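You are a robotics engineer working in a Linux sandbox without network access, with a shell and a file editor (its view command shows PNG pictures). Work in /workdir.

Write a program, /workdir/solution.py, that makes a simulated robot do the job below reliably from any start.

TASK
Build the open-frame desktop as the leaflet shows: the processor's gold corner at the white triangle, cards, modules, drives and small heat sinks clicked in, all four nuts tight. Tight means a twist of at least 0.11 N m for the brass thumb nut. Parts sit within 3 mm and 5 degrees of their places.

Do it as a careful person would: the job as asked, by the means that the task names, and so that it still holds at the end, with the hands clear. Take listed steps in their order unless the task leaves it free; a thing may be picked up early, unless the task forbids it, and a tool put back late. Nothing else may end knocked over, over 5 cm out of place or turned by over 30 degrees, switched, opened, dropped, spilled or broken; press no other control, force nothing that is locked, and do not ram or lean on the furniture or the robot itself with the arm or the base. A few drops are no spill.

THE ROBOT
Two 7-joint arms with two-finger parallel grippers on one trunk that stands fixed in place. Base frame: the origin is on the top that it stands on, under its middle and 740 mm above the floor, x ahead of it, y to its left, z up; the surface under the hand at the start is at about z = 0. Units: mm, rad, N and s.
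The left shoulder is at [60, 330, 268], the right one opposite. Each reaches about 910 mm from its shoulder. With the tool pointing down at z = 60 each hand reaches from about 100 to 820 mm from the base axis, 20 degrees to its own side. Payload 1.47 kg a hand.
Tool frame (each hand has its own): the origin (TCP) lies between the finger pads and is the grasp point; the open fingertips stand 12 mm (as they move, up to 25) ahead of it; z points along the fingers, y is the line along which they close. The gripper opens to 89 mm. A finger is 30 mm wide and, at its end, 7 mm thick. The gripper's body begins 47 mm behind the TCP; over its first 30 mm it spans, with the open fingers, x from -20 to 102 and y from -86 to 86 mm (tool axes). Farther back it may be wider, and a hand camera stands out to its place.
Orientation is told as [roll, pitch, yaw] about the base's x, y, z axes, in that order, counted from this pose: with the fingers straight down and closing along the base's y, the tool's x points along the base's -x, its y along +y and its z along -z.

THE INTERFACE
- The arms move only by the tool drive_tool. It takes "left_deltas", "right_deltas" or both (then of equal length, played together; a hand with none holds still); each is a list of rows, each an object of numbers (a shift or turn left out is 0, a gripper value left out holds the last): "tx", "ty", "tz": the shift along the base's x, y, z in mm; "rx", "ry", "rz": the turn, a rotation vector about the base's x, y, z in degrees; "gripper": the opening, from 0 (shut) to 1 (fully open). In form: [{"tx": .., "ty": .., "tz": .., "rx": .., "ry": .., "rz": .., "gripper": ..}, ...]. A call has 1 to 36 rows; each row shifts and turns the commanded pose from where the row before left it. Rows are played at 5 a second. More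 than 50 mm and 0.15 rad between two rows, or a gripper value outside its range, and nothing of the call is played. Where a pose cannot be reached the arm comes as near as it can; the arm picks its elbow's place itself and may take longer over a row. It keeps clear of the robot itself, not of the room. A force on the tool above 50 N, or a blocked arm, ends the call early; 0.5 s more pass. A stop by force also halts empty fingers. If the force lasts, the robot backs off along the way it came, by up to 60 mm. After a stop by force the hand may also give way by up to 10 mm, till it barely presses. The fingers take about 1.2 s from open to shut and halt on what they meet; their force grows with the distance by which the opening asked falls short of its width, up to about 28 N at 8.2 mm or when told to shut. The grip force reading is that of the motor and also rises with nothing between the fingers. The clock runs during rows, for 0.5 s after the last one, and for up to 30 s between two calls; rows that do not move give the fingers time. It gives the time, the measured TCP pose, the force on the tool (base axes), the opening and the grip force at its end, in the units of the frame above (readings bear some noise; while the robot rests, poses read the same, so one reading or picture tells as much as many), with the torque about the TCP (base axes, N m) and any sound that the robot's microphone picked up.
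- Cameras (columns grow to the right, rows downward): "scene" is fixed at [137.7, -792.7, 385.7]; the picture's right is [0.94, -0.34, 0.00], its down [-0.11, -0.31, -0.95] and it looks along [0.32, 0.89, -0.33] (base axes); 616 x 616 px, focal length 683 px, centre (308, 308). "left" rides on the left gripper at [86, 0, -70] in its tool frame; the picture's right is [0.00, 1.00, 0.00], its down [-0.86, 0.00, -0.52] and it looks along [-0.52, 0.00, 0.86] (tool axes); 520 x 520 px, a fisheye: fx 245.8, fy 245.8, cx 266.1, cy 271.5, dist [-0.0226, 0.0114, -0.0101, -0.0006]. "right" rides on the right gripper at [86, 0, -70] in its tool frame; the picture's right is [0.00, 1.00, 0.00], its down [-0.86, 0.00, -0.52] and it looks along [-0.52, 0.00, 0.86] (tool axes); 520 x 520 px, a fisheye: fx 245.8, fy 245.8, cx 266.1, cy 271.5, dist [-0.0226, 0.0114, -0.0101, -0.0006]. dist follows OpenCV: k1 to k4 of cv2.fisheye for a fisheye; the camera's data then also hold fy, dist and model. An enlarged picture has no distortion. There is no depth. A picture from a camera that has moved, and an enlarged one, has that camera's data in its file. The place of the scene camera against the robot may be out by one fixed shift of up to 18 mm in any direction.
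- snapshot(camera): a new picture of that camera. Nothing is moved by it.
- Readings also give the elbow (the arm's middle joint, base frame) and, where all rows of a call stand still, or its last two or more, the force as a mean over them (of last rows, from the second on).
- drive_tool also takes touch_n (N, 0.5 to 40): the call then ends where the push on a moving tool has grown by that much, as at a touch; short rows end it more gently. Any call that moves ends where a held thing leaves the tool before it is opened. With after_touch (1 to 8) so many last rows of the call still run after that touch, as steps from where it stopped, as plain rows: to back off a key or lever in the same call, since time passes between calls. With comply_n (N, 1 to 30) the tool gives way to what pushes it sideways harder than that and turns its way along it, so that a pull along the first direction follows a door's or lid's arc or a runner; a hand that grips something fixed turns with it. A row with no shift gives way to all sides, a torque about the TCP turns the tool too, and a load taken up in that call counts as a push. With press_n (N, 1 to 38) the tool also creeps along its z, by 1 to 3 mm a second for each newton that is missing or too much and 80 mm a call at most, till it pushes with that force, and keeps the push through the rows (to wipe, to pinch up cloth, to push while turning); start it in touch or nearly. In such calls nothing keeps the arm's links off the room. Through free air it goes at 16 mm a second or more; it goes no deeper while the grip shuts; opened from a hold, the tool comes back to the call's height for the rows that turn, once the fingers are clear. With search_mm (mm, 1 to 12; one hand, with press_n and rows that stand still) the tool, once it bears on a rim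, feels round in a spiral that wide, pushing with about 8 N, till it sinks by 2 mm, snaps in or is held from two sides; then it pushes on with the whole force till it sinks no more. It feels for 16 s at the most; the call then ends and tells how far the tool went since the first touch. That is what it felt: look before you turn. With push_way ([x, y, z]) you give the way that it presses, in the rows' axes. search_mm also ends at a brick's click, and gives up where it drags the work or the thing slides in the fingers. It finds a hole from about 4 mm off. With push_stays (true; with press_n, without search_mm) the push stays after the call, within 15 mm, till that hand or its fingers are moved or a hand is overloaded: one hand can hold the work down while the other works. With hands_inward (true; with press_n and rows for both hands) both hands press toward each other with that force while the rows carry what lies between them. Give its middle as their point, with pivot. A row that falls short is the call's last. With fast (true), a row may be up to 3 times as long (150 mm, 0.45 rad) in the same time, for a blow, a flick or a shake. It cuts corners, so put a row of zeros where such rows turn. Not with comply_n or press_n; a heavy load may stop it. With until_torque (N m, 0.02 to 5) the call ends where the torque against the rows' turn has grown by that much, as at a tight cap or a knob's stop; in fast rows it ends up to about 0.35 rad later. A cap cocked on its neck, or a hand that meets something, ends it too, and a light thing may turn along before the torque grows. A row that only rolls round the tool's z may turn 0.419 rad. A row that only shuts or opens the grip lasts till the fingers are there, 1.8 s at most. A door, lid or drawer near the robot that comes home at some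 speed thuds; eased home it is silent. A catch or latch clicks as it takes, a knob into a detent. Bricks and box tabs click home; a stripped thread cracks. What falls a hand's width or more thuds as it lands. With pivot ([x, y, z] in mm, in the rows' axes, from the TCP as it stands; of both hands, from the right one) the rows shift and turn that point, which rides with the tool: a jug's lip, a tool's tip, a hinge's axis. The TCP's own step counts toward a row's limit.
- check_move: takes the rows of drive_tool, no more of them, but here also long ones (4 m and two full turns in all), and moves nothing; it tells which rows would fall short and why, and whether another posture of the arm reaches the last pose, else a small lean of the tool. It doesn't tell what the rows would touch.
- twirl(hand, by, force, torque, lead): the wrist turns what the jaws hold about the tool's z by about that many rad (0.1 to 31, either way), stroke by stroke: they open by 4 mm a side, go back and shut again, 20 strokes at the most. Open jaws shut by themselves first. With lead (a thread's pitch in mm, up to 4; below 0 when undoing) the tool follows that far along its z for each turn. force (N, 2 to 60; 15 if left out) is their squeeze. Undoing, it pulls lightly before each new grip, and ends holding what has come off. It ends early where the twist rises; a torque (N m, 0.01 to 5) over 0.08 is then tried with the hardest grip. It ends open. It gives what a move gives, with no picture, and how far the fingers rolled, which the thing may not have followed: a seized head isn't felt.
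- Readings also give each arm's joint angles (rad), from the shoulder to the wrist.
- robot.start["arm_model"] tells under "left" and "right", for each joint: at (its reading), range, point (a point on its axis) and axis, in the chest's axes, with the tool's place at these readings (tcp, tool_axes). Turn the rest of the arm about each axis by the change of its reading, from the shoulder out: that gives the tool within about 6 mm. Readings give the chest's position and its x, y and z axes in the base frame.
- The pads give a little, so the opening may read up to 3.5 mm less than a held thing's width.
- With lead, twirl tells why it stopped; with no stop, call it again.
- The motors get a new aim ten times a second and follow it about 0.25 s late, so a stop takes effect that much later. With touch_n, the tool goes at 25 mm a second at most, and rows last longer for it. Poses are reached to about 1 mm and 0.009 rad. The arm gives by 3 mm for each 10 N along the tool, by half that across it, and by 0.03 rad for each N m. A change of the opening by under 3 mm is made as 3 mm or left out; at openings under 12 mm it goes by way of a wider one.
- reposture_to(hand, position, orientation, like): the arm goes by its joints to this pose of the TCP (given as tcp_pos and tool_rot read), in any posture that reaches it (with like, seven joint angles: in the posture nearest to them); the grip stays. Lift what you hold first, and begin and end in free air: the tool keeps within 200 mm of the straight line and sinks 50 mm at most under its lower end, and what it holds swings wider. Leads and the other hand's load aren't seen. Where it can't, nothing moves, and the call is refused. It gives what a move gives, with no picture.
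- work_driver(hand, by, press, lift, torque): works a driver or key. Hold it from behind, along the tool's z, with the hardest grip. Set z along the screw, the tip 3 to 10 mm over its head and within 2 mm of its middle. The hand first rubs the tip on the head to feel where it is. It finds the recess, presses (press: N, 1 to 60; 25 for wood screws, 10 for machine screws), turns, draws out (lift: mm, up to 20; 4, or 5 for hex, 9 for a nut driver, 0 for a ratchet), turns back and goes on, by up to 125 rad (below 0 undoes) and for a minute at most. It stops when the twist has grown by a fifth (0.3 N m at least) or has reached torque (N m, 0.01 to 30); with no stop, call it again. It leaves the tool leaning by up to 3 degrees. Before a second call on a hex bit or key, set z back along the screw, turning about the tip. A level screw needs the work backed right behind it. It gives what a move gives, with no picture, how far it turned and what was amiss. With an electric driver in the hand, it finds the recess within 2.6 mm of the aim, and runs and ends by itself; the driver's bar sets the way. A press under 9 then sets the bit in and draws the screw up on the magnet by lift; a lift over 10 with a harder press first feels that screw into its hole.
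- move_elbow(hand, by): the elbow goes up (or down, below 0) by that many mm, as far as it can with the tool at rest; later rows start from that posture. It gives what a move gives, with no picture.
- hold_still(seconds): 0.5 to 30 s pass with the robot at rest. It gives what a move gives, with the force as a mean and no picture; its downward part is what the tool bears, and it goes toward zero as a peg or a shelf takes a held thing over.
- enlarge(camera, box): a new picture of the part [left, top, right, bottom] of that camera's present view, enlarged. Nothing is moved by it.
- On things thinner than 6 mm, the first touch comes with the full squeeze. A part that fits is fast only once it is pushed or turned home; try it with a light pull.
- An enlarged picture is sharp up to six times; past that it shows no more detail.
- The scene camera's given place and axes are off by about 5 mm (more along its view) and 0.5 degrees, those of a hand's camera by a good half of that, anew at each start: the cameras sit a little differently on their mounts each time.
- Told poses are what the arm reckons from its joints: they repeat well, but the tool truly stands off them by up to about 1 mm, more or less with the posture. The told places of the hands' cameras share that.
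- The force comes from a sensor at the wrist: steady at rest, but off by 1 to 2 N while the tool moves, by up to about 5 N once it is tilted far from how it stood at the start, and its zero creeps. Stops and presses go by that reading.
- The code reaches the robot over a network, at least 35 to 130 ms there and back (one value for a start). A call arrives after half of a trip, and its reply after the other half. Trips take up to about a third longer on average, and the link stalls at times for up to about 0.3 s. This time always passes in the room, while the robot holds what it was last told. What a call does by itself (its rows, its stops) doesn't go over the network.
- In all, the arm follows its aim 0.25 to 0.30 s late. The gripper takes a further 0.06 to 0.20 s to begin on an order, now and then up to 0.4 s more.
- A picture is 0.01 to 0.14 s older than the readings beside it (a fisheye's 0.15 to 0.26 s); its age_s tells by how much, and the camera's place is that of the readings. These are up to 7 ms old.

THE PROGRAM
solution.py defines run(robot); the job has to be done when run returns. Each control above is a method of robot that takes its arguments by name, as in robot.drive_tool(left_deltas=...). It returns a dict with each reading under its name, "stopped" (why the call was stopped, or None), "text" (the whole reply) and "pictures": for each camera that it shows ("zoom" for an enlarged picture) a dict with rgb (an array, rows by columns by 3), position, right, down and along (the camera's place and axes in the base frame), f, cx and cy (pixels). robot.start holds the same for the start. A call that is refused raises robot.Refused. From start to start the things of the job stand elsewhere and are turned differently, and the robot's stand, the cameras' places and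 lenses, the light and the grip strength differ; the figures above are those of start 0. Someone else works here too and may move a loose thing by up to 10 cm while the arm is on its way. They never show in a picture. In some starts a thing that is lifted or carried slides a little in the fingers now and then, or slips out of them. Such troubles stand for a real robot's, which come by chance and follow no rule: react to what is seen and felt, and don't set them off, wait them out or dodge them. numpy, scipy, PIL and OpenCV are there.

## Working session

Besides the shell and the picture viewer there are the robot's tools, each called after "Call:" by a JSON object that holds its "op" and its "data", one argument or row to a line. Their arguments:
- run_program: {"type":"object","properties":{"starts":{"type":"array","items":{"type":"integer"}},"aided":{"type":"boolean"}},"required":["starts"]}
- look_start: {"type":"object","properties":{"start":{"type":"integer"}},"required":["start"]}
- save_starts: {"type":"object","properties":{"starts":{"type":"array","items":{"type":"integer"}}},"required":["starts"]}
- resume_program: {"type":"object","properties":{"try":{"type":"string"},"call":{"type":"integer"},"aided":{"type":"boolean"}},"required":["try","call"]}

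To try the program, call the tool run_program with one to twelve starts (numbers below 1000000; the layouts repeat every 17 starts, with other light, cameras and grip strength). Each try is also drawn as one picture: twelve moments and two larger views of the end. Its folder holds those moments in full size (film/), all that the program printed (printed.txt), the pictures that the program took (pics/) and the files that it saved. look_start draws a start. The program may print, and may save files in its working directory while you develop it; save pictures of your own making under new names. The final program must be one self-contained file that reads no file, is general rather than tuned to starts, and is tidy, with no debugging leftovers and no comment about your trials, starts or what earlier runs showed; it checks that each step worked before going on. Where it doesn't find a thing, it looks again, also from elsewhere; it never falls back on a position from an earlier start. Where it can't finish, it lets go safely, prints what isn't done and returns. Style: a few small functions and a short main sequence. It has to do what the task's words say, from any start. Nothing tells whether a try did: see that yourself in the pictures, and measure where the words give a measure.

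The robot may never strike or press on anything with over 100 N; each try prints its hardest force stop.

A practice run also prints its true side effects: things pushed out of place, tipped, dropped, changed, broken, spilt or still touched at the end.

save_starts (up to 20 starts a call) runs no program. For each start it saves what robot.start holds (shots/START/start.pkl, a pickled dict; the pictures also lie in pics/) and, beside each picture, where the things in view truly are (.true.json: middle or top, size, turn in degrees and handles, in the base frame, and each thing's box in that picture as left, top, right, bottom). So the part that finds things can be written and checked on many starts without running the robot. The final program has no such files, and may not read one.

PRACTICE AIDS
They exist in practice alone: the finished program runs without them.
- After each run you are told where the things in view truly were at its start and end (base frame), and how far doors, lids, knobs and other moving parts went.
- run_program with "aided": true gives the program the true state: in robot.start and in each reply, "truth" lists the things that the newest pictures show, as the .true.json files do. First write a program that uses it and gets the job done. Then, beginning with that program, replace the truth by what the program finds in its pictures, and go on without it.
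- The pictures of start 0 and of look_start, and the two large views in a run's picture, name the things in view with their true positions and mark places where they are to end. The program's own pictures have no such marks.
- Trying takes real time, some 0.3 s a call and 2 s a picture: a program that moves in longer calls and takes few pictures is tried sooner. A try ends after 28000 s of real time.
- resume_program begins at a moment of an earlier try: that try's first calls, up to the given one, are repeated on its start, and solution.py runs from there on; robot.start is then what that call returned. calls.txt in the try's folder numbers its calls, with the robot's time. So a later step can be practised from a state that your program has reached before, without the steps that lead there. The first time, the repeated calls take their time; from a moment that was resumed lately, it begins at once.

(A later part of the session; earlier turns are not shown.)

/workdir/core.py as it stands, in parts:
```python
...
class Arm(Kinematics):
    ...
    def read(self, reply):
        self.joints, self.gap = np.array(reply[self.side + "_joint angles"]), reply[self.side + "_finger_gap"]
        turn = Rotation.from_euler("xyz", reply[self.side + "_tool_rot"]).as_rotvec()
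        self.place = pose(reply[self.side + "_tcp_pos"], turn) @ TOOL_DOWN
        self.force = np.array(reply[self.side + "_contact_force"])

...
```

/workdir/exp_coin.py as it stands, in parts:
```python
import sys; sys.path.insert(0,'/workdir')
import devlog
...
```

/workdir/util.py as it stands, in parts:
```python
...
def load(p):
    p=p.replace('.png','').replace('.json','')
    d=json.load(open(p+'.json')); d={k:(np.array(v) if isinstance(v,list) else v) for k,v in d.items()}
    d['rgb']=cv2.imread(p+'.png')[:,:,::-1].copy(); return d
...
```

```bash
cd /workdir; python3 - <<'E'
import json,glob,cv2,numpy as np
for s in sorted(glob.glob('shots/*'),key=lambda p:int(p.split('/')[1]) if p.split('/')[1].isdigit() else 999):
    out=set()
    for f in glob.glob(s+'/pics/*.true.json'):
        d=json.load(open(f))
        for t in (d if isinstance(d,list) else d.get('things',d)):
            if 'coin' in t['name']: out.add((t['tilt'],t['yaw'],tuple(t['centre'])))
    print(s,out)
ims=[cv2.resize(cv2.imread(f'runs/021_start{s}/coin{k}.png'),(500,500)) for s in (39,44) for k in (0,1)]
cv2.imwrite('v/a.png',np.hstack(ims))
E
grep "ROLLED\|TRY" runs/021_start44/dev.txt; grep -A40 "TRY 1 " runs/021_start44/dev.txt | cut -c1-170 | head -24
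```

```text
shots/0 {(6, -96.0, (522.0, -161.0, 18.0))}
shots/1 {(6, -87.0, (513.0, -40.0, 18.0))}
shots/2 {(6, -84.0, (519.0, -133.0, 18.0))}
shots/3 {(6, -78.0, (513.0, -189.0, 18.0))}
shots/4 set()
shots/5 {(6, -87.0, (519.0, -42.0, 18.0))}
shots/6 {(6, -97.0, (526.0, -138.0, 18.0))}
shots/7 {(6, -82.0, (433.0, -140.0, 18.0))}
shots/8 set()
shots/9 {(6, -90.0, (504.0, -110.0, 18.0))}
shots/10 {(6, -87.0, (498.0, -204.0, 18.0))}
shots/11 {(6, -111.0, (544.0, -110.0, 18.0))}
shots/12 {(6, -94.0, (513.0, -133.0, 18.0))}
shots/13 {(6, -78.0, (516.0, -129.0, 18.0))}
shots/14 {(6, -90.0, (454.0, -160.0, 18.0))}
shots/15 {(6, -95.0, (560.0, -135.0, 18.0))}
shots/16 {(6, -92.0, (520.0, -128.0, 18.0))}
ROLLED (9, [499.0, -204.0, 18.0])
ROLLED (27, [500.0, -204.0, 18.0])
ROLLED (45, [500.0, -204.0, 18.0])
TRY 0 0 (42, [153.0, 12.0, 34.0])
TRY 1 0 (28, [153.0, 12.0, 34.0])
TRY 2 1 (9, [152.0, 12.0, 34.0])
TRY 1 0 (28, [153.0, 12.0, 34.0])
SAY 1 0 (28, [153.0, 12.0, 34.0])
  167 t260 drive l 1x{gripper: 0.12} {} -> [153.4, 10.2, 60.7] F [0.3, 0.0, -0.1] g 10.7 
  168 t261 drive l 1x{tx: -0.5, ty: 1.9, tz: 2.0, rx: 0.53, ry: 0.2, rz: -0.29} {} -> [153.1, 11.9, 62.9] F [1.0, -0.3, 0.1] g 10.7 
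  169 t262 drive l 1x{gripper: 0.12} {} -> [152.6, 11.6, 62.7] F [0.2, 0.1, 0.0] g 10.7 
  170 t263 drive l 1x{tx: 0.06, ty: 1.01, tz: -0.03, rx: -2.0, ry: 0.11} {} -> [152.8, 13.2, 62.6] F [0.0, 0.3, -0.1] g 10.7 
  171 t264 drive l 1x{gripper: 0.0} {} -> [152.8, 13.1, 62.5] F [0.4, 0.0, 0.0] g 3.2 
  172 t265 drive l 1x{tx: -0.11, ty: -2.03, tz: 0.02, rx: 3.99, ry: -0.22, rz: 0.01} {} -> [152.5, 10.9, 62.8] F [0.6, -0.2, 0.5] g 3.2 {'heard': 'snap'}
  173 t266 drive l 1x{gripper: 0.12} {} -> [152.4, 10.9, 62.8] F [0.3, 0.2, 0.0] g 10.7 
  174 t267 drive l 1x{tx: 0.06, ty: 1.01, tz: 0.01, rx: -2.0, ry: 0.11} {} -> [152.8, 11.9, 62.8] F [0.3, 0.0, -0.1] g 10.7 
  175 t268 drive l 1x{gripper: 0.0} {} -> [152.8, 11.9, 62.7] F [0.5, 0.0, -0.1] g 3.2 
  176 t269 drive l 1x{tz: -2.0} {} -> [152.8, 11.9, 62.7] F [-0.3, 2.4, 5.4] g 3.2 
  177 t270 drive l 1x{tx: -0.08, ty: 0.24, tz: -3.38} {} -> [152.8, 11.4, 61.9] F [-1.1, 4.4, 11.2] g 3.2 
  178 t270 drive l 1x{tx: -0.16, ty: 0.79, tz: -4.0} {} -> [152.6, 10.9, 60.3] F [-1.7, 4.5, 17.4] g 3.2 
  179 t271 drive l 1x{tx: -0.08, ty: 1.0, tz: -3.4} {} -> [152.3, 10.9, 60.2] F [-1.8, 6.0, 23.2] g 3.2 
  180 t272 drive l 1x{tx: 0.12, ty: 1.0, tz: -1.08} {} -> [152.4, 10.9, 60.0] F [-4.2, 3.9, 24.5] g 3.2 
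  181 t273 drive l 2x{tx: 0.3, ty: -2.63, tz: 11.35, ry: -0.11, rz: 0.17} {} -> [152.2, 10.8, 60.0] F [0.9, -3.1, 0.1] g 3.2 
TRY 2 1 (9, [152.0, 12.0, 34.0])
SAY 2 1 (9, [152.0, 12.0, 34.0])
  184 t274 drive l 1x{gripper: 0.12} {} -> [152.8, 12.0, 59.9] F [0.3, 0.1, -0.1] g 10.7 
  185 t275 drive l 2x{tx: 0.4, ty: 1.1, tz: 59.9, rx: 0.68, ry: -0.21, rz: 0.12} {} -> [152.9, 13.5, 120.5] F [0.2, 0.0, -0.2] g 10.7 
  186 t277 repos l  {hand: left} -> [364.3, 97.1, 382.4] F [0.3, -0.2, -0.1] g 10.7 
  187 t280 repos l  {hand: left} -> [308.1, 330.1, 620.3] F [0.3, -0.3, 0.1] g 10.7 
SAY False (8, [152.0, 12.0, 34.0])
```

View /workdir/v/a.png

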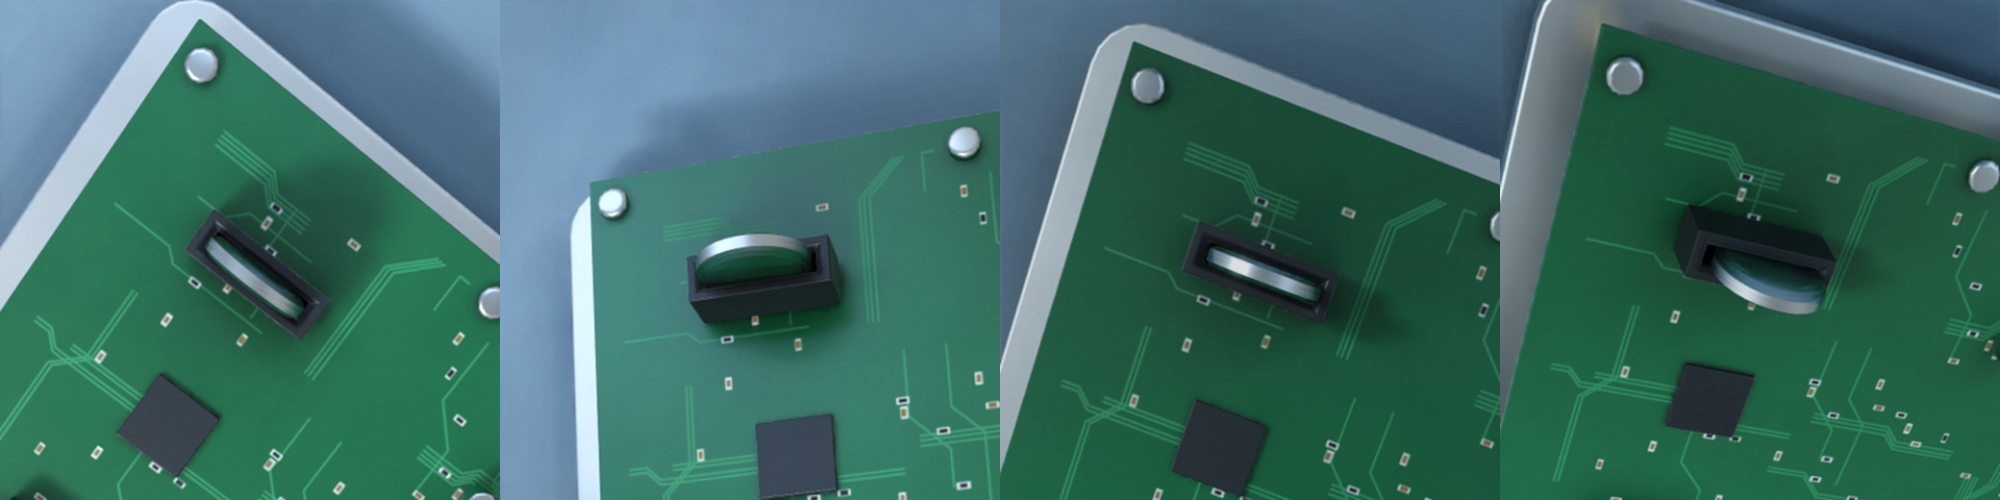

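```bash
cd /workdir; python3 - <<'E'
import json,glob,numpy as np
ref={'processor':(0,0),'flash module':(10,75),'power module':(55,70),'orange disk drive':(132,40),'teal disk drive':(132,85),'purple disk drive':(132,-5)}
for s in range(17):
    T={}
    for f in glob.glob(f'shots/{s}/pics/*.true.json'):
        d=json.load(open(f))
        for t in (d if isinstance(d,list) else d.get('things',d)): T[t['name']]=t
    if 'coin cell' not in T: continue
    c=T['coin cell']; names=[n for n in ref if n in T and T[n]['tilt']<3 and abs((T[n]['yaw']-c['yaw']+90)%180-90)<3]
    A=np.array([complex(*ref[n]) for n in names]); B=np.array([complex(*T[n]['centre'][:2]) for n in names])
    r=np.vdot(A-A.mean(),B-B.mean()); r/=abs(r)
    loc=lambda p:(p-B.mean())/r+A.mean()
    print(s,len(names),np.round(loc(complex(*c['centre'][:2])),1),'res',np.abs(loc(B)-A).max().round(1),c['yaw'],np.angle(r,deg=True).round(1),c.get('foot_top_z'))
print(T['coin cell'], T.keys())
E
```

```text
0 5 (-34.5+73.8j) res 0.6 -96.0 -95.7 [7.0, 29.0]
1 6 (-35+73.6j) res 0.5 -87.0 -86.7 [7.0, 29.0]
2 6 (-34.2+74j) res 0.4 -84.0 -83.7 [7.0, 29.0]
3 6 (-35.1+74j) res 0.8 -78.0 -78.4 [7.0, 29.0]
5 5 (-34.4+74.4j) res 0.6 -87.0 -86.4 [7.0, 29.0]
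6 6 (-35+74.1j) res 0.5 -97.0 -96.6 [7.0, 29.0]
7 5 (-34.7+73.5j) res 0.7 -82.0 -82.1 [7.0, 29.0]
9 5 (-35+74j) res 0.0 -90.0 -90.0 [7.0, 29.0]
10 6 (-35+74.2j) res 0.4 -87.0 -86.9 [7.0, 29.0]
11 6 (-34.7+74.5j) res 0.4 -111.0 -110.6 [7.0, 29.0]
12 6 (-35.2+74.1j) res 0.6 -94.0 -93.7 [7.0, 29.0]
13 5 (-34.7+73.8j) res 0.5 -78.0 -78.2 [7.0, 29.0]
14 5 (-35+74j) res 0.0 -90.0 -90.0 [7.0, 29.0]
15 6 (-34.8+74j) res 0.3 -95.0 -95.2 [7.0, 29.0]
16 6 (-34.8+74j) res 0.5 -92.0 -92.1 [7.0, 29.0]
{'name': 'coin cell', 'centre': [520.0, -128.0, 18.0], 'size': [3.0, 20.0, 20.0], 'yaw': -92.0, 'tilt': 6, 'foot_top_z': [7.0, 29.0], 'box': [82, 269, 87, 279]} dict_keys(['computer frame', 'processor', 'processor cooler', 'cooler fan', 'network card', 'graphics card', 'memory stick', 'teal disk drive', 'orange disk drive', 'purple disk drive', 'power module', 'flash module', 'coin cell', 'chipset heat sink', 'regulator heat sink'])
```

```bash
cd /workdir; for s in 39 44; do grep -B8 -m1 "ROLLED" runs/021_start$s/dev.txt | cut -c1-160; grep ROLLED runs/021_start$s/dev.txt; done; cat off.py | head -40
```

```text
  103 t200 drive r 1x{gripper: 0.0} {} -> [517.8, -42.0, 45.4] F [0.7, 0.5, 0.0] g 3.1 
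  104 t202 drive r 1x{gripper: 0.12} {} -> [517.8, -42.0, 45.4] F [0.6, 0.5, 0.1] g 10.8 
  105 t203 drive r 1x{tx: 3.23, ty: 0.18, tz: -0.15, rx: -0.37, ry: 6.49, rz: -0.01} {} -> [520.7, -40.6, 45.2] F [0.7, 0.4, 0.1] g 10.8 
  106 t204 drive r 1x{gripper: 0.0} {} -> [520.8, -41.5, 45.3] F [0.9, 0.0, 0.2] g 3.1 
  107 t205 drive r 2x{tx: -6.46, ty: -0.37, tz: -0.07, rx: 0.74, ry: -12.98, rz: 0.01} {} -> [514.2, -41.8, 45.3] F [0.7, 0.3, 0.2] g 3.1 
  108 t206 drive r 1x{gripper: 0.12} {} -> [514.2, -41.8, 45.2] F [0.5, 0.6, 0.0] g 10.8 
  109 t207 drive r 1x{tx: 3.23, ty: 0.19, tz: 0.22, rx: -0.37, ry: 6.49, rz: -0.01} {} -> [517.8, -42.0, 46.3] F [0.5, 0.8, 0.0] g 10.8 
  110 t208 drive r 1x{gripper: 0.0} {} -> [518.0, -41.6, 45.1] F [0.7, 0.5, -0.2] g 3.1 
ROLLED (19, [518.0, -42.0, 18.0])
ROLLED (19, [518.0, -42.0, 18.0])
ROLLED (27, [520.0, -41.0, 18.0])
ROLLED (45, [519.0, -42.0, 18.0])
  110 t206 drive l 1x{gripper: 0.0} {} -> [497.9, -203.8, 46.1] F [0.3, 0.2, -0.1] g 3.2 
  111 t207 drive l 1x{gripper: 0.12} {} -> [497.8, -203.9, 46.1] F [0.2, 0.0, -0.1] g 10.7 
  112 t208 drive l 1x{tx: -3.24, ty: -0.17, tz: -0.21, rx: 0.35, ry: -6.49, rz: -0.02} {} -> [494.3, -204.7, 46.3] F [0.2, 0.3, 0.2] g 10.7 
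  113 t209 drive l 1x{gripper: 0.0} {} -> [494.4, -204.2, 45.9] F [0.3, 0.5, -0.1] g 3.2 
  114 t210 drive l 2x{tx: 6.49, ty: 0.35, tz: 0.04, rx: -0.7, ry: 12.98, rz: 0.03} {} -> [501.4, -203.8, 46.3] F [0.1, -0.1, 0.0] g 3.2 
  115 t212 drive l 1x{gripper: 0.12} {} -> [501.4, -203.8, 45.8] F [0.0, 0.3, -0.1] g 10.7 
  116 t212 drive l 1x{tx: -3.25, ty: -0.18, tz: 0.16, rx: 0.35, ry: -6.49, rz: -0.02} {} -> [497.8, -203.9, 46.3] F [0.3, 0.0, -0.2] g 10.7 
  117 t214 drive l 1x{gripper: 0.0} {} -> [497.7, -204.1, 46.3] F [0.2, -0.2, -0.1] g 3.2 
ROLLED (9, [499.0, -204.0, 18.0])
ROLLED (9, [499.0, -204.0, 18.0])
ROLLED (27, [500.0, -204.0, 18.0])
ROLLED (45, [500.0, -204.0, 18.0])
"""offline benches: live(run) from a try's pictures, old(s) from the stored layouts"""
from dev import *
import os,types,functools
from core import *
import core as C
def truth(s):
    T={}
    for f in glob.glob(f'/workdir/shots/{s%17}/pics/*.true.json'):
        for t in json.load(open(f))['things']: T[t['name'],tuple(t['centre'])]=t
    for t in data(s%17)['truth'].values(): T[t['name'],tuple(t['centre'])]=t
    return list(T.values())
def err(T,p,place): return min([np.linalg.norm(placed(place,p.shape.middle)-t['centre']) for t in T if t['name'].endswith(p.name)] or [-1])
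def bench_of(st): return Bench(types.SimpleNamespace(start=st))
def live(run,first=8,last=27):
    b=bench_of(pickle.load(open(f'/workdir/runs/{run}/start.pkl','rb'))); s=pickle.load(open(f'/workdir/runs/{run}/state_survey.pkl','rb'))
    b.set_walls(*s['walls'])
    for a,(m,g,_,_) in zip(b.arms,s['arms']): a.mount[:]=m
    for t,(n,l,k,d) in zip([b.frame,b.leaflet,*b.racks],s['things']): t.local=l
    calls=[l.split() for l in open(f'/workdir/runs/{run}/dev.txt') if ' repos ' in l]; V=[]
    for f in sorted(glob.glob(f'/workdir/runs/{run}/pics/*zoom*.png')):
        n=int(os.path.basename(f).split('_')[0])
        if n>s['n']: continue
        side=[c[3] for c in calls if int(c[0])<n][-1]; a=b.arms[side=='r']; V.append((n,View(load(f),a.mount,a.gains))); a.gains=V[-1][1].gains
    return b,[v for n,v in sorted(V,key=lambda x:x[0])][first:last]
def old(s):
    M=mounts(); D=data(s); b=bench_of(pickle.load(open(f'/workdir/shots/{s}/start.pkl','rb'))); L=pickle.load(open(f'/workdir/data/lay{s}.pkl','rb'))
    for t,p in zip([b.frame,b.leaflet,*b.racks],L): t.put(p)
    V=[View(r[1],M[s,r[0]].copy(),riders=[(hand_shape(89),r[3])]) for r in D['survey']]
    b.set_walls(table_edge(V,0,b.leaflet.place[0,3]+120),table_edge(V,1,b.left-40)+6)
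    return b,V
_sh={}
def shp(sol):
    k=pickle.dumps([r.round(2).tolist() for c,r in sol[:3]]+[len(sol)])
    if k not in _sh: _sh[k]=Shape([(c.replace('metal','steel'),r) for c,r in sol])
    return _sh[k]
def unpack(d):
    v=View.__new__(View); v.rgb=cv2.imdecode(d['jpg'],1); v.lens=d['lens']; v.told=d['told']; v.mount=d['mount']; v.gains=d['gains']; v.riders=[(shp(s),p) for s,p in d['riders']]; return v
def surveyed(s,racks=True):
    run=glob.glob(f'/workdir/runs/01[67]_start{s%17+17}')[0]
    b=bench_of(pickle.load(open(f'{run}/start.pkl','rb'))); st=pickle.load(open(f'{run}/state_survey.pkl','rb')); b.set_walls(*st['walls'])
```

```bash
cd /workdir; export OMP_NUM_THREADS=1 OPENBLAS_NUM_THREADS=1; cat src/b_shapes.py | sed -n 1,110p; tail -12 off.py; cat > t16.py <<'E'
from off import *
import sys
ims=[]
for f in sorted(glob.glob('runs/0[12][0-9]_*/dev.txt')):
    t=[x for x in open(f).read().split('=====')[1:] if x.split()[0]=='13']
    if not t or '021' in f: continue
    for m in re.finditer(r'fit check_hold #(\d+) q(\S+) d (\[.*?\]) (\[.*?\]) f\d+ err (.*)',t[0]):
        print(f[5:16],m.group(1),m.group(2),m.group(3),m.group(5))
E
sed -i 's/^import sys/import sys,re/' t16.py; python3 t16.py
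```

```text
# ---------------------------------------------------------------- shapes

# Colours as they show beside the table's blue: red, green, blue, then how far hue and brightness may differ.
COLOURS = {"table": (95, 122, 150, 0.06, 0.4), "grey": (128, 138, 144, 0.07, 0.42), "black": (24, 29, 34, 0.08, 0.45),
           "white": (180, 185, 186, 0.08, 0.42), "dark": (48, 56, 64, 0.07, 0.5), "green": (34, 86, 54, 0.17, 0.42),
           "gold": (180, 155, 50, 0.22, 0.5), "brass": (112, 90, 30, 0.24, 0.5), "yellow": (100, 95, 26, 0.22, 0.5),
           "red": (145, 32, 29, 0.3, 0.5), "blue": (24, 64, 140, 0.2, 0.5), "orange": (215, 130, 48, 0.2, 0.45),
           "teal": (42, 160, 165, 0.2, 0.45), "purple": (125, 70, 178, 0.18, 0.45), "steel": (85, 95, 104, 0.08, 0.9),
           "ochre": (118, 102, 42, 0.26, 0.55), "any": (110, 120, 125, 0.6, 1.0)}
PALETTE = np.array(list(COLOURS.values()))


def prism(colour, outline, low, high, axis=2):
    """A convex outline drawn out along an axis: its colour and its two rings of corners."""
    return colour, np.array([np.roll(np.c_[outline, np.full(len(outline), h)], axis + 1, 1) for h in (low, high)], float)


def box(colour, x0, x1, y0, y1, z0, z1):
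    return prism(colour, [(x0, y0), (x1, y0), (x1, y1), (x0, y1)], z0, z1)


def block(colour, x, y, x_size, y_size, z0, z1):
    return box(colour, x - x_size / 2, x + x_size / 2, y - y_size / 2, y + y_size / 2, z0, z1)


def rod(colour, u, v, radius, low, high, axis=2):
    return prism(colour, ring((u, v, 0), 1.01 * radius, 16)[:, :2], low, high, axis)


def moved(solids, place):
    return [(colour, placed(place, rings)) for colour, rings in solids]


def massive(solids):
    """The corners of the solids, but for mere markings."""
    return [rings for _, rings in solids if np.ptp(rings, axis=(0, 1)).min() > 0.6]


def bounds(solids):
    return Boxes.of(np.c_[rings.min((0, 1)), rings.max((0, 1))].ravel() for rings in massive(solids))


class Shape:
    """Convex solids, with points spread over their edges and faces."""

    def __init__(self, solids):
        self.solids = solids
        self.corners = np.vstack([rings.reshape(-1, 3) for _, rings in solids])
        self.low, self.high = self.corners.min(0), self.corners.max(0)
        self.middle, self.radius = (self.low + self.high) / 2, np.linalg.norm(self.high - self.low) / 2
        self.faces, self.first_faces, colours = [], [], []
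        for colour, (low, high) in solids:
            self.first_faces.append(len(self.faces))
            self.faces += [low, high] + list(np.stack([low, np.roll(low, 1, 0), np.roll(high, 1, 0), high], 1))
            colours += [list(COLOURS).index(colour)] * (len(low) + 2)
        self.colours = np.array(colours)
        self.owners = np.searchsorted(self.first_faces, np.arange(len(colours)), "right") - 1
        normals = unit(np.array([np.cross(face[1] - face[0], face[2] - face[0]) for face in self.faces]))
        middles = np.array([face.mean(0) for face in self.faces])
        outward = middles - np.array([rings.mean((0, 1)) for _, rings in solids])[self.owners]
        self.normals = normals * np.sign((normals * outward).sum(1))[:, None]
        self.offsets = (self.normals * middles).sum(1)

    def depth_inside(self, points):
        return -np.maximum.reduceat(points @ self.normals.T - self.offsets, self.first_faces, 1).min(1)

    @cached_property
    def edges(self):
        """Points on the edges, and the edges' directions."""
        ends = np.concatenate([np.stack(pair, 1) for _, (low, high) in self.solids for pair in
                               ((low, np.roll(low, 1, 0)), (high, np.roll(high, 1, 0)), (low, high))])
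        shares = np.concatenate([np.repeat((1, 1, 4 / max(4, len(low))), len(low)) for _, (low, _) in self.solids])
        lengths = np.linalg.norm(ends[:, 1] - ends[:, 0], axis=1) * shares
        marks = np.arange(0.3, lengths.sum(), max(np.sqrt(self.radius) / 6, lengths.sum() / 6000))
        which = np.searchsorted(np.cumsum(lengths), marks)
        along = unit(ends[which, 1] - ends[which, 0])
        points = ends[which, 1] - along * ((np.cumsum(lengths)[which] - marks) / shares[which])[:, None]
        free = self.depth_inside(points) < 0.02
        return points[free], along[free]

    @cached_property
    def skin(self):
        """Points spread evenly over the open surface, and the faces that they lie on."""
        fans = [(k, face[0], face[i], face[i + 1]) for k, face in enumerate(self.faces) for i in range(1, len(face) - 1)]
        faces, a, b, c = (np.array(column) for column in zip(*fans))
        areas = np.linalg.norm(np.cross(b - a, c - a), axis=1)
        which = RNG.choice(len(fans), 2500, p=areas / areas.sum())
        points = (RNG.dirichlet((1, 1, 1), len(which))[..., None] * np.stack([a, b, c], 1)[which]).sum(1)
        free = np.all([self.depth_inside(points + lift * self.normals[faces[which]]) < 0 for lift in (0.3, 2.5)], 0)
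        return points[free], faces[which][free]

    def cast(self, origin, rays):
        """How far rays from the origin go till they meet the shape, and the faces that they meet."""
        depths, faces = np.full(len(rays), np.inf), np.zeros(len(rays), int)
        slabs = (np.array([self.low, self.high])[:, None] - origin) / (rays + 1e-12)
        near = np.flatnonzero(slabs.min(0).max(1) <= slabs.max(0).min(1) + 0.01)
        if len(near):
            rates = self.normals.astype(np.float32) @ rays[near].T.astype(np.float32) + np.float32(1e-12)
            steps = (self.offsets - self.normals @ origin).astype(np.float32)[:, None] / rates
            entries = np.where(rates < 0, steps, np.float32(-1))
            entry = np.maximum.reduceat(entries, self.first_faces)
            leave = np.minimum.reduceat(np.where(rates > 0, steps, np.float32(1e9)), self.first_faces)
            entry[(entry > leave) | (entry < 0)] = np.inf
            depths[near] = entry.min(0)
            faces[near] = ((entries == entry.min(0)) & (self.owners[:, None] == entry.argmin(0))).argmax(0)
        return depths, faces
    for a,(m,*_) in zip(b.arms,s['arms']): a.mount[:]=m
    for t,(n,l,k,done) in zip(things,s['things']): t.local=l; t.base=None if k is None else bases[k]
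    return b
def stored(run,k,who=None):
    t=[x for x in open(f'/workdir/runs/{run}/dev.txt').read().split('=====')[1:] if x.split()[0]==str(k)][0]; out=[]
    for w,n in re.findall(r'fit (\w+) #(\d+)',t):
        if who and w not in who: continue
        d=pickle.load(open(f'/workdir/runs/{run}/ov/{int(n):04d}_{w}.pkl','rb')); d['views']=rebalance(bench_at(run),[unpack(v) for v in d['views']]); d['others']=[(shp(s),p) for s,p in d['others']]; d['who']=w; d['n']=int(n); out.append(d)
    return out
def crop(v,S,T,size=260,g=.8,ov=False):
    u=v.pixels(placed(T,S.corners)); c=(u.max(0)+u.min(0))/2; h=int(min(260,np.ptp(u,axis=0).max()*.58))
    im=cv2.getRectSubPix(overlay(v,[(S,T)],g=g) if ov else gam((v.rgb*v.gains).clip(0,255),g),(2*h,2*h),tuple(c.tolist())); return cv2.resize(im,(size,size),interpolation=cv2.INTER_AREA)
018_start34 759 0.00 [0.0, 0.0, 0.0] [1.1, 0.3, 0.3]
018_start34 762 0.24 [-0.04, 0.91, 0.61] [-1.3, -0.8, -0.1]
018_start34 767 0.19 [0.08, -0.46, 0.45] [-1.1, -0.5, -1.0]
018_start36 839 0.00 [0.0, 0.0, 0.0] [1.6, 0.0, -0.7]
018_start36 843 0.00 [0.0, 0.0, 0.0] [2.4, 0.0, -1.2]
018_start36 848 0.00 [0.0, 0.0, 0.0] [3.2, 0.1, -1.1]
018_start39 951 0.00 [0.0, 0.0, 0.0] [-0.7, -0.4, -0.6]
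018_start39 955 0.14 [0.16, -0.17, 0.82] [-0.5, -0.1, -0.2]
018_start39 960 0.23 [-0.14, -0.65, -0.03] [-0.3, 1.1, 0.0]
019_start40 1049 0.24 [-1.43, 1.0, 0.71] [-1.2, -0.7, -1.5]
019_start41 1240 0.30 [0.98, -1.59, -1.41] [1.0, 1.3, 0.3]
019_start41 1244 0.29 [-0.16, 0.39, -0.44] [1.3, 1.0, 1.0]
019_start41 1249 0.23 [0.07, -0.06, 0.6] [0.7, 1.9, 0.2]
019_start42 2317 0.28 [-4.08, 0.91, 3.72] [-4.8, -0.7, -3.9]
019_start42 2321 0.12 [-0.28, 0.58, -0.45] [3.8, 0.6, -4.5]
019_start42 2326 0.13 [-0.05, 0.11, -0.1] [3.5, 1.1, -4.8]
019_start45 1117 0.25 [0.05, 0.33, 1.16] [-1.7, -2.1, -2.0]
020_start44 580 0.25 [-3.18, -1.31, 6.3] [-2.4, 1.4, -6.9]
020_start44 583 0.26 [-0.21, 0.17, -0.24] [-0.8, -1.4, -7.5]
020_start44 588 0.25 [0.26, -0.06, 0.31] [-1.3, -0.6, -7.1]
```

```bash
cd /workdir; grep -h -A1 " twirl " runs/0*/dev.txt | grep TEXT | grep -o "stopped: [^|]*" | sort | uniq -c; grep -h -B3 -A6 "it turns too" runs/0*/dev.txt | cut -c1-260 | head -50
```

```text
      1 stopped: it turns too hard, or the strokes slip, at about 0.14 N m
      3 stopped: it turns too hard, or the strokes slip, at about 0.15 N m
      5 stopped: the arm was blocked (forearm on something outside); the commanded pose is now the measured one 
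      9 stopped: the arm was blocked; the commanded pose is now the measured one 
     11 stopped: the grip shut on nothing
     32 stopped: the jaws are shut, and hold nothing
     45 stopped: the twist at the wrist rose to the torque asked for
  384 t882 twirl r  {hand: right, by: 16, lead: 0.7, torque: 0.16} -> [430.8, 146.9, 104.2] F [0.2, 0.4, -1.1] g 26.5 {'fingers rolled': 16.005, 'strokes': 7} J [0.7, 0.6, 0.27, 1.59, -0.19, 0.99, 0.27] E [210.0, -186.0, 481.0]
     TEXT head pan, tilt: [0.175, 1.091] | fingers rolled: 16.005 | strokes: 7
  385 t883 drive r 3x{ty: -0.6, tz: -0.3, rx: 0.68, ry: 0.78, rz: 17.12} {} -> [431.0, 146.7, 103.9] F [0.2, 0.8, -1.0] g 26.5 
  386 t913 twirl r  {hand: right, by: 16, lead: 0.7, torque: 0.16} -> [430.4, 146.6, 104.0] F [0.3, 0.6, -1.0] g 26.8 {'stopped': 'it turns too hard, or the strokes slip, at about 0.15 N', 'fingers rolled': 3.857, 'strokes': 4} J [0.84, 0.58, 0.08, 1.6, -0.04,
     TEXT head pan, tilt: [0.175, 1.091] | fingers rolled: 3.857 | strokes: 4 | stopped: it turns too hard, or the strokes slip, at about 0.15 N m
  387 t916 drive r 12x{tx: 0.4, ty: -0.3, tz: -0.3, rx: 0.68, ry: 0.31, rz: 81.19} {} -> [430.4, 147.0, 104.4] F [0.5, 0.6, -0.8] g 26.8 
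  388 t931 twirl r  {hand: right, by: 16, lead: 0.7, torque: 0.16} -> [430.8, 146.7, 104.3] F [0.2, 0.8, -1.0] g 27.5 {'stopped': 'the twist at the wrist rose to the torque asked for', 'fingers rolled': 0.471, 'strokes': 2} J [0.58, 0.62, 0.41, 1.59, -0.27, 0.
     TEXT head pan, tilt: [0.175, 1.091] | fingers rolled: 0.471 | strokes: 2 | stopped: the twist at the wrist rose to the torque asked for
screw_down SCREWED True from 3.1 (196.1s)
  389 t932 drive r 1x{gripper: 0.29} {} -> [430.8, 146.7, 104.3] F [0.1, 0.8, -0.9] g 27.5 
  390 t933 drive r 4x{tx: 0.73, ty: 0.1, tz: 65.0} {} -> [431.3, 146.7, 169.3] F [0.3, 0.9, -0.9] g 27.5 
--
  450 t1105 twirl l  {hand: left, by: 16, lead: 0.7, torque: 0.16} -> [320.4, 90.5, 101.5] F [0.8, 0.1, -0.3] g 27.5 {'fingers rolled': 16.005, 'strokes': 7} J [0.45, -0.16, 0.3, 2.61, 0.07, 0.71, -0.18] E [55.0, 315.0, 565.0]
     TEXT hardest press of base, trunk or arm so far: 33 N | stops so far: 4 | fingers rolled: 16.005 | strokes: 7
  451 t1106 drive l 3x{tx: 1.0, ty: -0.7, tz: -0.3, rx: -0.69, ry: -0.77, rz: 16.84} {} -> [321.8, 90.5, 101.8] F [0.8, 0.2, -0.2] g 27.5 
  452 t1137 twirl l  {hand: left, by: 16, lead: 0.7, torque: 0.16} -> [320.6, 90.8, 100.6] F [0.9, 0.0, -0.3] g 26.7 {'stopped': 'it turns too hard, or the strokes slip, at about 0.15 N', 'fingers rolled': 3.752, 'strokes': 4} J [0.5, -0.17, 0.24, 2.63, 0.08, 
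     TEXT hardest press of base, trunk or arm so far: 33 N | stops so far: 4 | fingers rolled: 3.752 | strokes: 4 | stopped: it turns too hard, or the strokes slip, at about 0.15 N m
  453 t1139 drive l 8x{tx: 0.8, ty: -1.0, tz: -0.3, rx: 0.78, ry: -0.17, rz: 53.8} {} -> [321.0, 90.3, 99.9] F [0.9, 0.1, -0.7] g 26.7 
  454 t1153 twirl l  {hand: left, by: 16, lead: 0.7, torque: 0.16} -> [321.2, 90.4, 99.7] F [1.0, 0.1, -0.1] g 27.5 {'stopped': 'the twist at the wrist rose to the torque asked for', 'fingers rolled': 0.471, 'strokes': 2} J [0.36, -0.17, 0.38, 2.62, 0.1, 0.69,
     TEXT hardest press of base, trunk or arm so far: 33 N | stops so far: 4 | fingers rolled: 0.471 | strokes: 2 | stopped: the twist at the wrist rose to the torque asked for
screw_down SCREWED True from 3.7 (203.7s)
  455 t1154 drive l 1x{gripper: 0.29} {} -> [321.2, 90.4, 99.7] F [1.0, 0.1, -0.2] g 24.4 
  456 t1155 drive l 4x{tx: 0.6, ty: -0.42, tz: 65.0} {} -> [321.9, 90.0, 164.9] F [0.7, 0.1, -0.2] g 24.4 
--
  605 t1683 twirl l  {hand: left, by: 16, lead: 0.7, torque: 0.16} -> [417.5, 116.1, 104.5] F [-0.5, -0.3, 0.1] g 26.7 {'fingers rolled': 14.975, 'strokes': 7} J [-0.99, 0.8, 1.59, 2.35, -0.91, 1.03, -1.96] E [219.0, 477.0, 472.0]
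     TEXT the left upper arm leant on something, up to 14 N | head pan, tilt: [0.199, 1.105] | hardest press of base, trunk or arm so far: 75 N | stops so far: 11 | fingers rolled: 14.975 | strokes: 7
  606 t1686 drive l 18x{tx: -0.6, ty: 0.2, tz: -0.3, rx: -2.68, ry: -5.68, rz: -119.9} {} -> [416.8, 116.7, 105.0] F [-0.3, -0.1, 0.1] g 26.7 {'stopped': ' the arm was blocked; the commanded pose is now the mea'} J [-0.92, 1.4, 1.74, 2.3, -1.29, 1.53, -3.07] E
  607 t1710 twirl l  {hand: left, by: 16, lead: 0.7, torque: 0.16} -> [417.3, 117.6, 108.0] F [-0.6, 0.1, -0.1] g 26.7 {'stopped': 'it turns too hard, or the strokes slip, at about 0.14 N', 'fingers rolled': 1.518, 'strokes': 3} J [-0.99, 1.02, 1.65, 2.33, -1.
     TEXT head pan, tilt: [0.199, 1.105] | hardest press of base, trunk or arm so far: 75 N | stops so far: 12 | fingers rolled: 1.518 | strokes: 3 | stopped: it turns too hard, or the strokes slip, at about 0.14 N m
  608 t1714 drive l 21x{tx: -0.4, ty: -1.3, tz: -0.3, rx: -3.16, ry: -6.51, rz: -141.95} {} -> [415.9, 115.9, 107.8] F [-0.3, -0.3, -0.5] g 26.7 {'stopped': ' the arm was blocked; the commanded pose is now the mea'} J [-0.91, 1.41, 1.75, 2.29, -1.29, 1.56, -3.
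  609 t1717 twirl l  {hand: left, by: 16, lead: 0.7, torque: 0.16} -> [416.1, 116.3, 108.3] F [-0.4, 0.0, 0.0] g 0.0 {'stopped': 'the jaws are shut, and hold nothing'} J [-0.91, 1.41, 1.75, 2.29, -1.29, 1.56, -3.07] E [277.0, 526.0, 324.0]
     TEXT head pan, tilt: [0.199, 1.105] | hardest press of base, trunk or arm so far: 75 N | stops so far: 13 | fingers rolled: 0.0 | strokes: 0 | stopped: the jaws are shut, and hold nothing
  610 t1718 drive l 7x{tx: 0.8, tz: -0.3, rx: -1.01, ry: -2.23, rz: -43.73} {} -> [416.2, 115.6, 108.4] F [-0.2, -0.4, 0.0] g 0.0 {'stopped': ' the arm was blocked; the commanded pose is now the mea'} J [-0.91, 1.43, 1.76, 2.28, -1.3, 1.57, -3.07] E [279.0, 52
  611 t1720 twirl l  {hand: left, by: 16, lead: 0.7, torque: 0.16} -> [415.3, 115.6, 108.1] F [-0.6, 0.2, -0.2] g 0.0 {'stopped': 'the jaws are shut, and hold nothing'} J [-0.91, 1.43, 1.76, 2.29, -1.3, 1.57, -3.07] E [279.0, 525.0, 319.0]
     TEXT the left upper arm leant on something, up to 13 N | head pan, tilt: [0.199, 1.105] | hardest press of base, trunk or arm so far: 75 N | stops so far: 14 | fingers rolled: 0.0 | strokes: 0 | stopped: the jaws are shut, and hold nothing
--
  804 t2152 drive r 1x{tx: -0.17, ty: -0.37, tz: -0.64} {} -> [354.6, 171.9, 105.9] F [-1.3, -0.9, 6.8] g 18.0 
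  805 t2153 drive r 1x{tx: 0.28, ty: 0.64, tz: 4.0, rx: 0.1, ry: -0.05} {} -> [354.6, 171.9, 105.9] F [0.4, 0.8, 1.0] g 18.0 
HEIGHT set_ [-0.3, 0.0, 3.2]
  806 t2212 twirl r  {hand: right, by: 16, lead: 0.7, torque: 0.16} -> [354.8, 172.2, 103.1] F [0.5, 0.6, -0.1] g 26.9 {'stopped': 'it turns too hard, or the strokes slip, at about 0.15 N', 'fingers rolled': 15.307, 'strokes': 7} J [1.08, 0.51, -0.04, 1.72, 0.
     TEXT head pan, tilt: [0.237, 1.127] | fingers rolled: 15.307 | strokes: 7 | stopped: it turns too hard, or the strokes slip, at about 0.15 N m
  807 t2218 drive r 25x{tx: -0.2, ty: -0.3, tz: -0.3, rx: -1.1, ry: 1.6, rz: 167.71} {} -> [354.7, 171.8, 102.5] F [0.4, 0.5, 0.1] g 26.9 
  808 t2233 twirl r  {hand: right, by: 16, lead: 0.7, torque: 0.16} -> [355.0, 170.8, 103.4] F [0.4, 0.3, 0.4] g 26.9 {'stopped': 'the twist at the wrist rose to the torque asked for', 'fingers rolled': 0.611, 'strokes': 2} J [0.73, 0.54, 0.37, 1.72, -0.24, 0.
     TEXT head pan, tilt: [0.237, 1.127] | fingers rolled: 0.611 | strokes: 2 | stopped: the twist at the wrist rose to the torque asked for
screw_down SCREWED True from 3.2 (84.1s)
  809 t2234 drive r 1x{gripper: 0.29} {} -> [354.9, 170.8, 103.4] F [0.3, 0.4, 0.3] g 26.9 
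  810 t2235 drive r 4x{tx: -0.25, ty: 0.43, tz: 65.0} {} -> [354.8, 171.2, 168.2] F [0.5, 0.1, 0.1] g 26.9 
```

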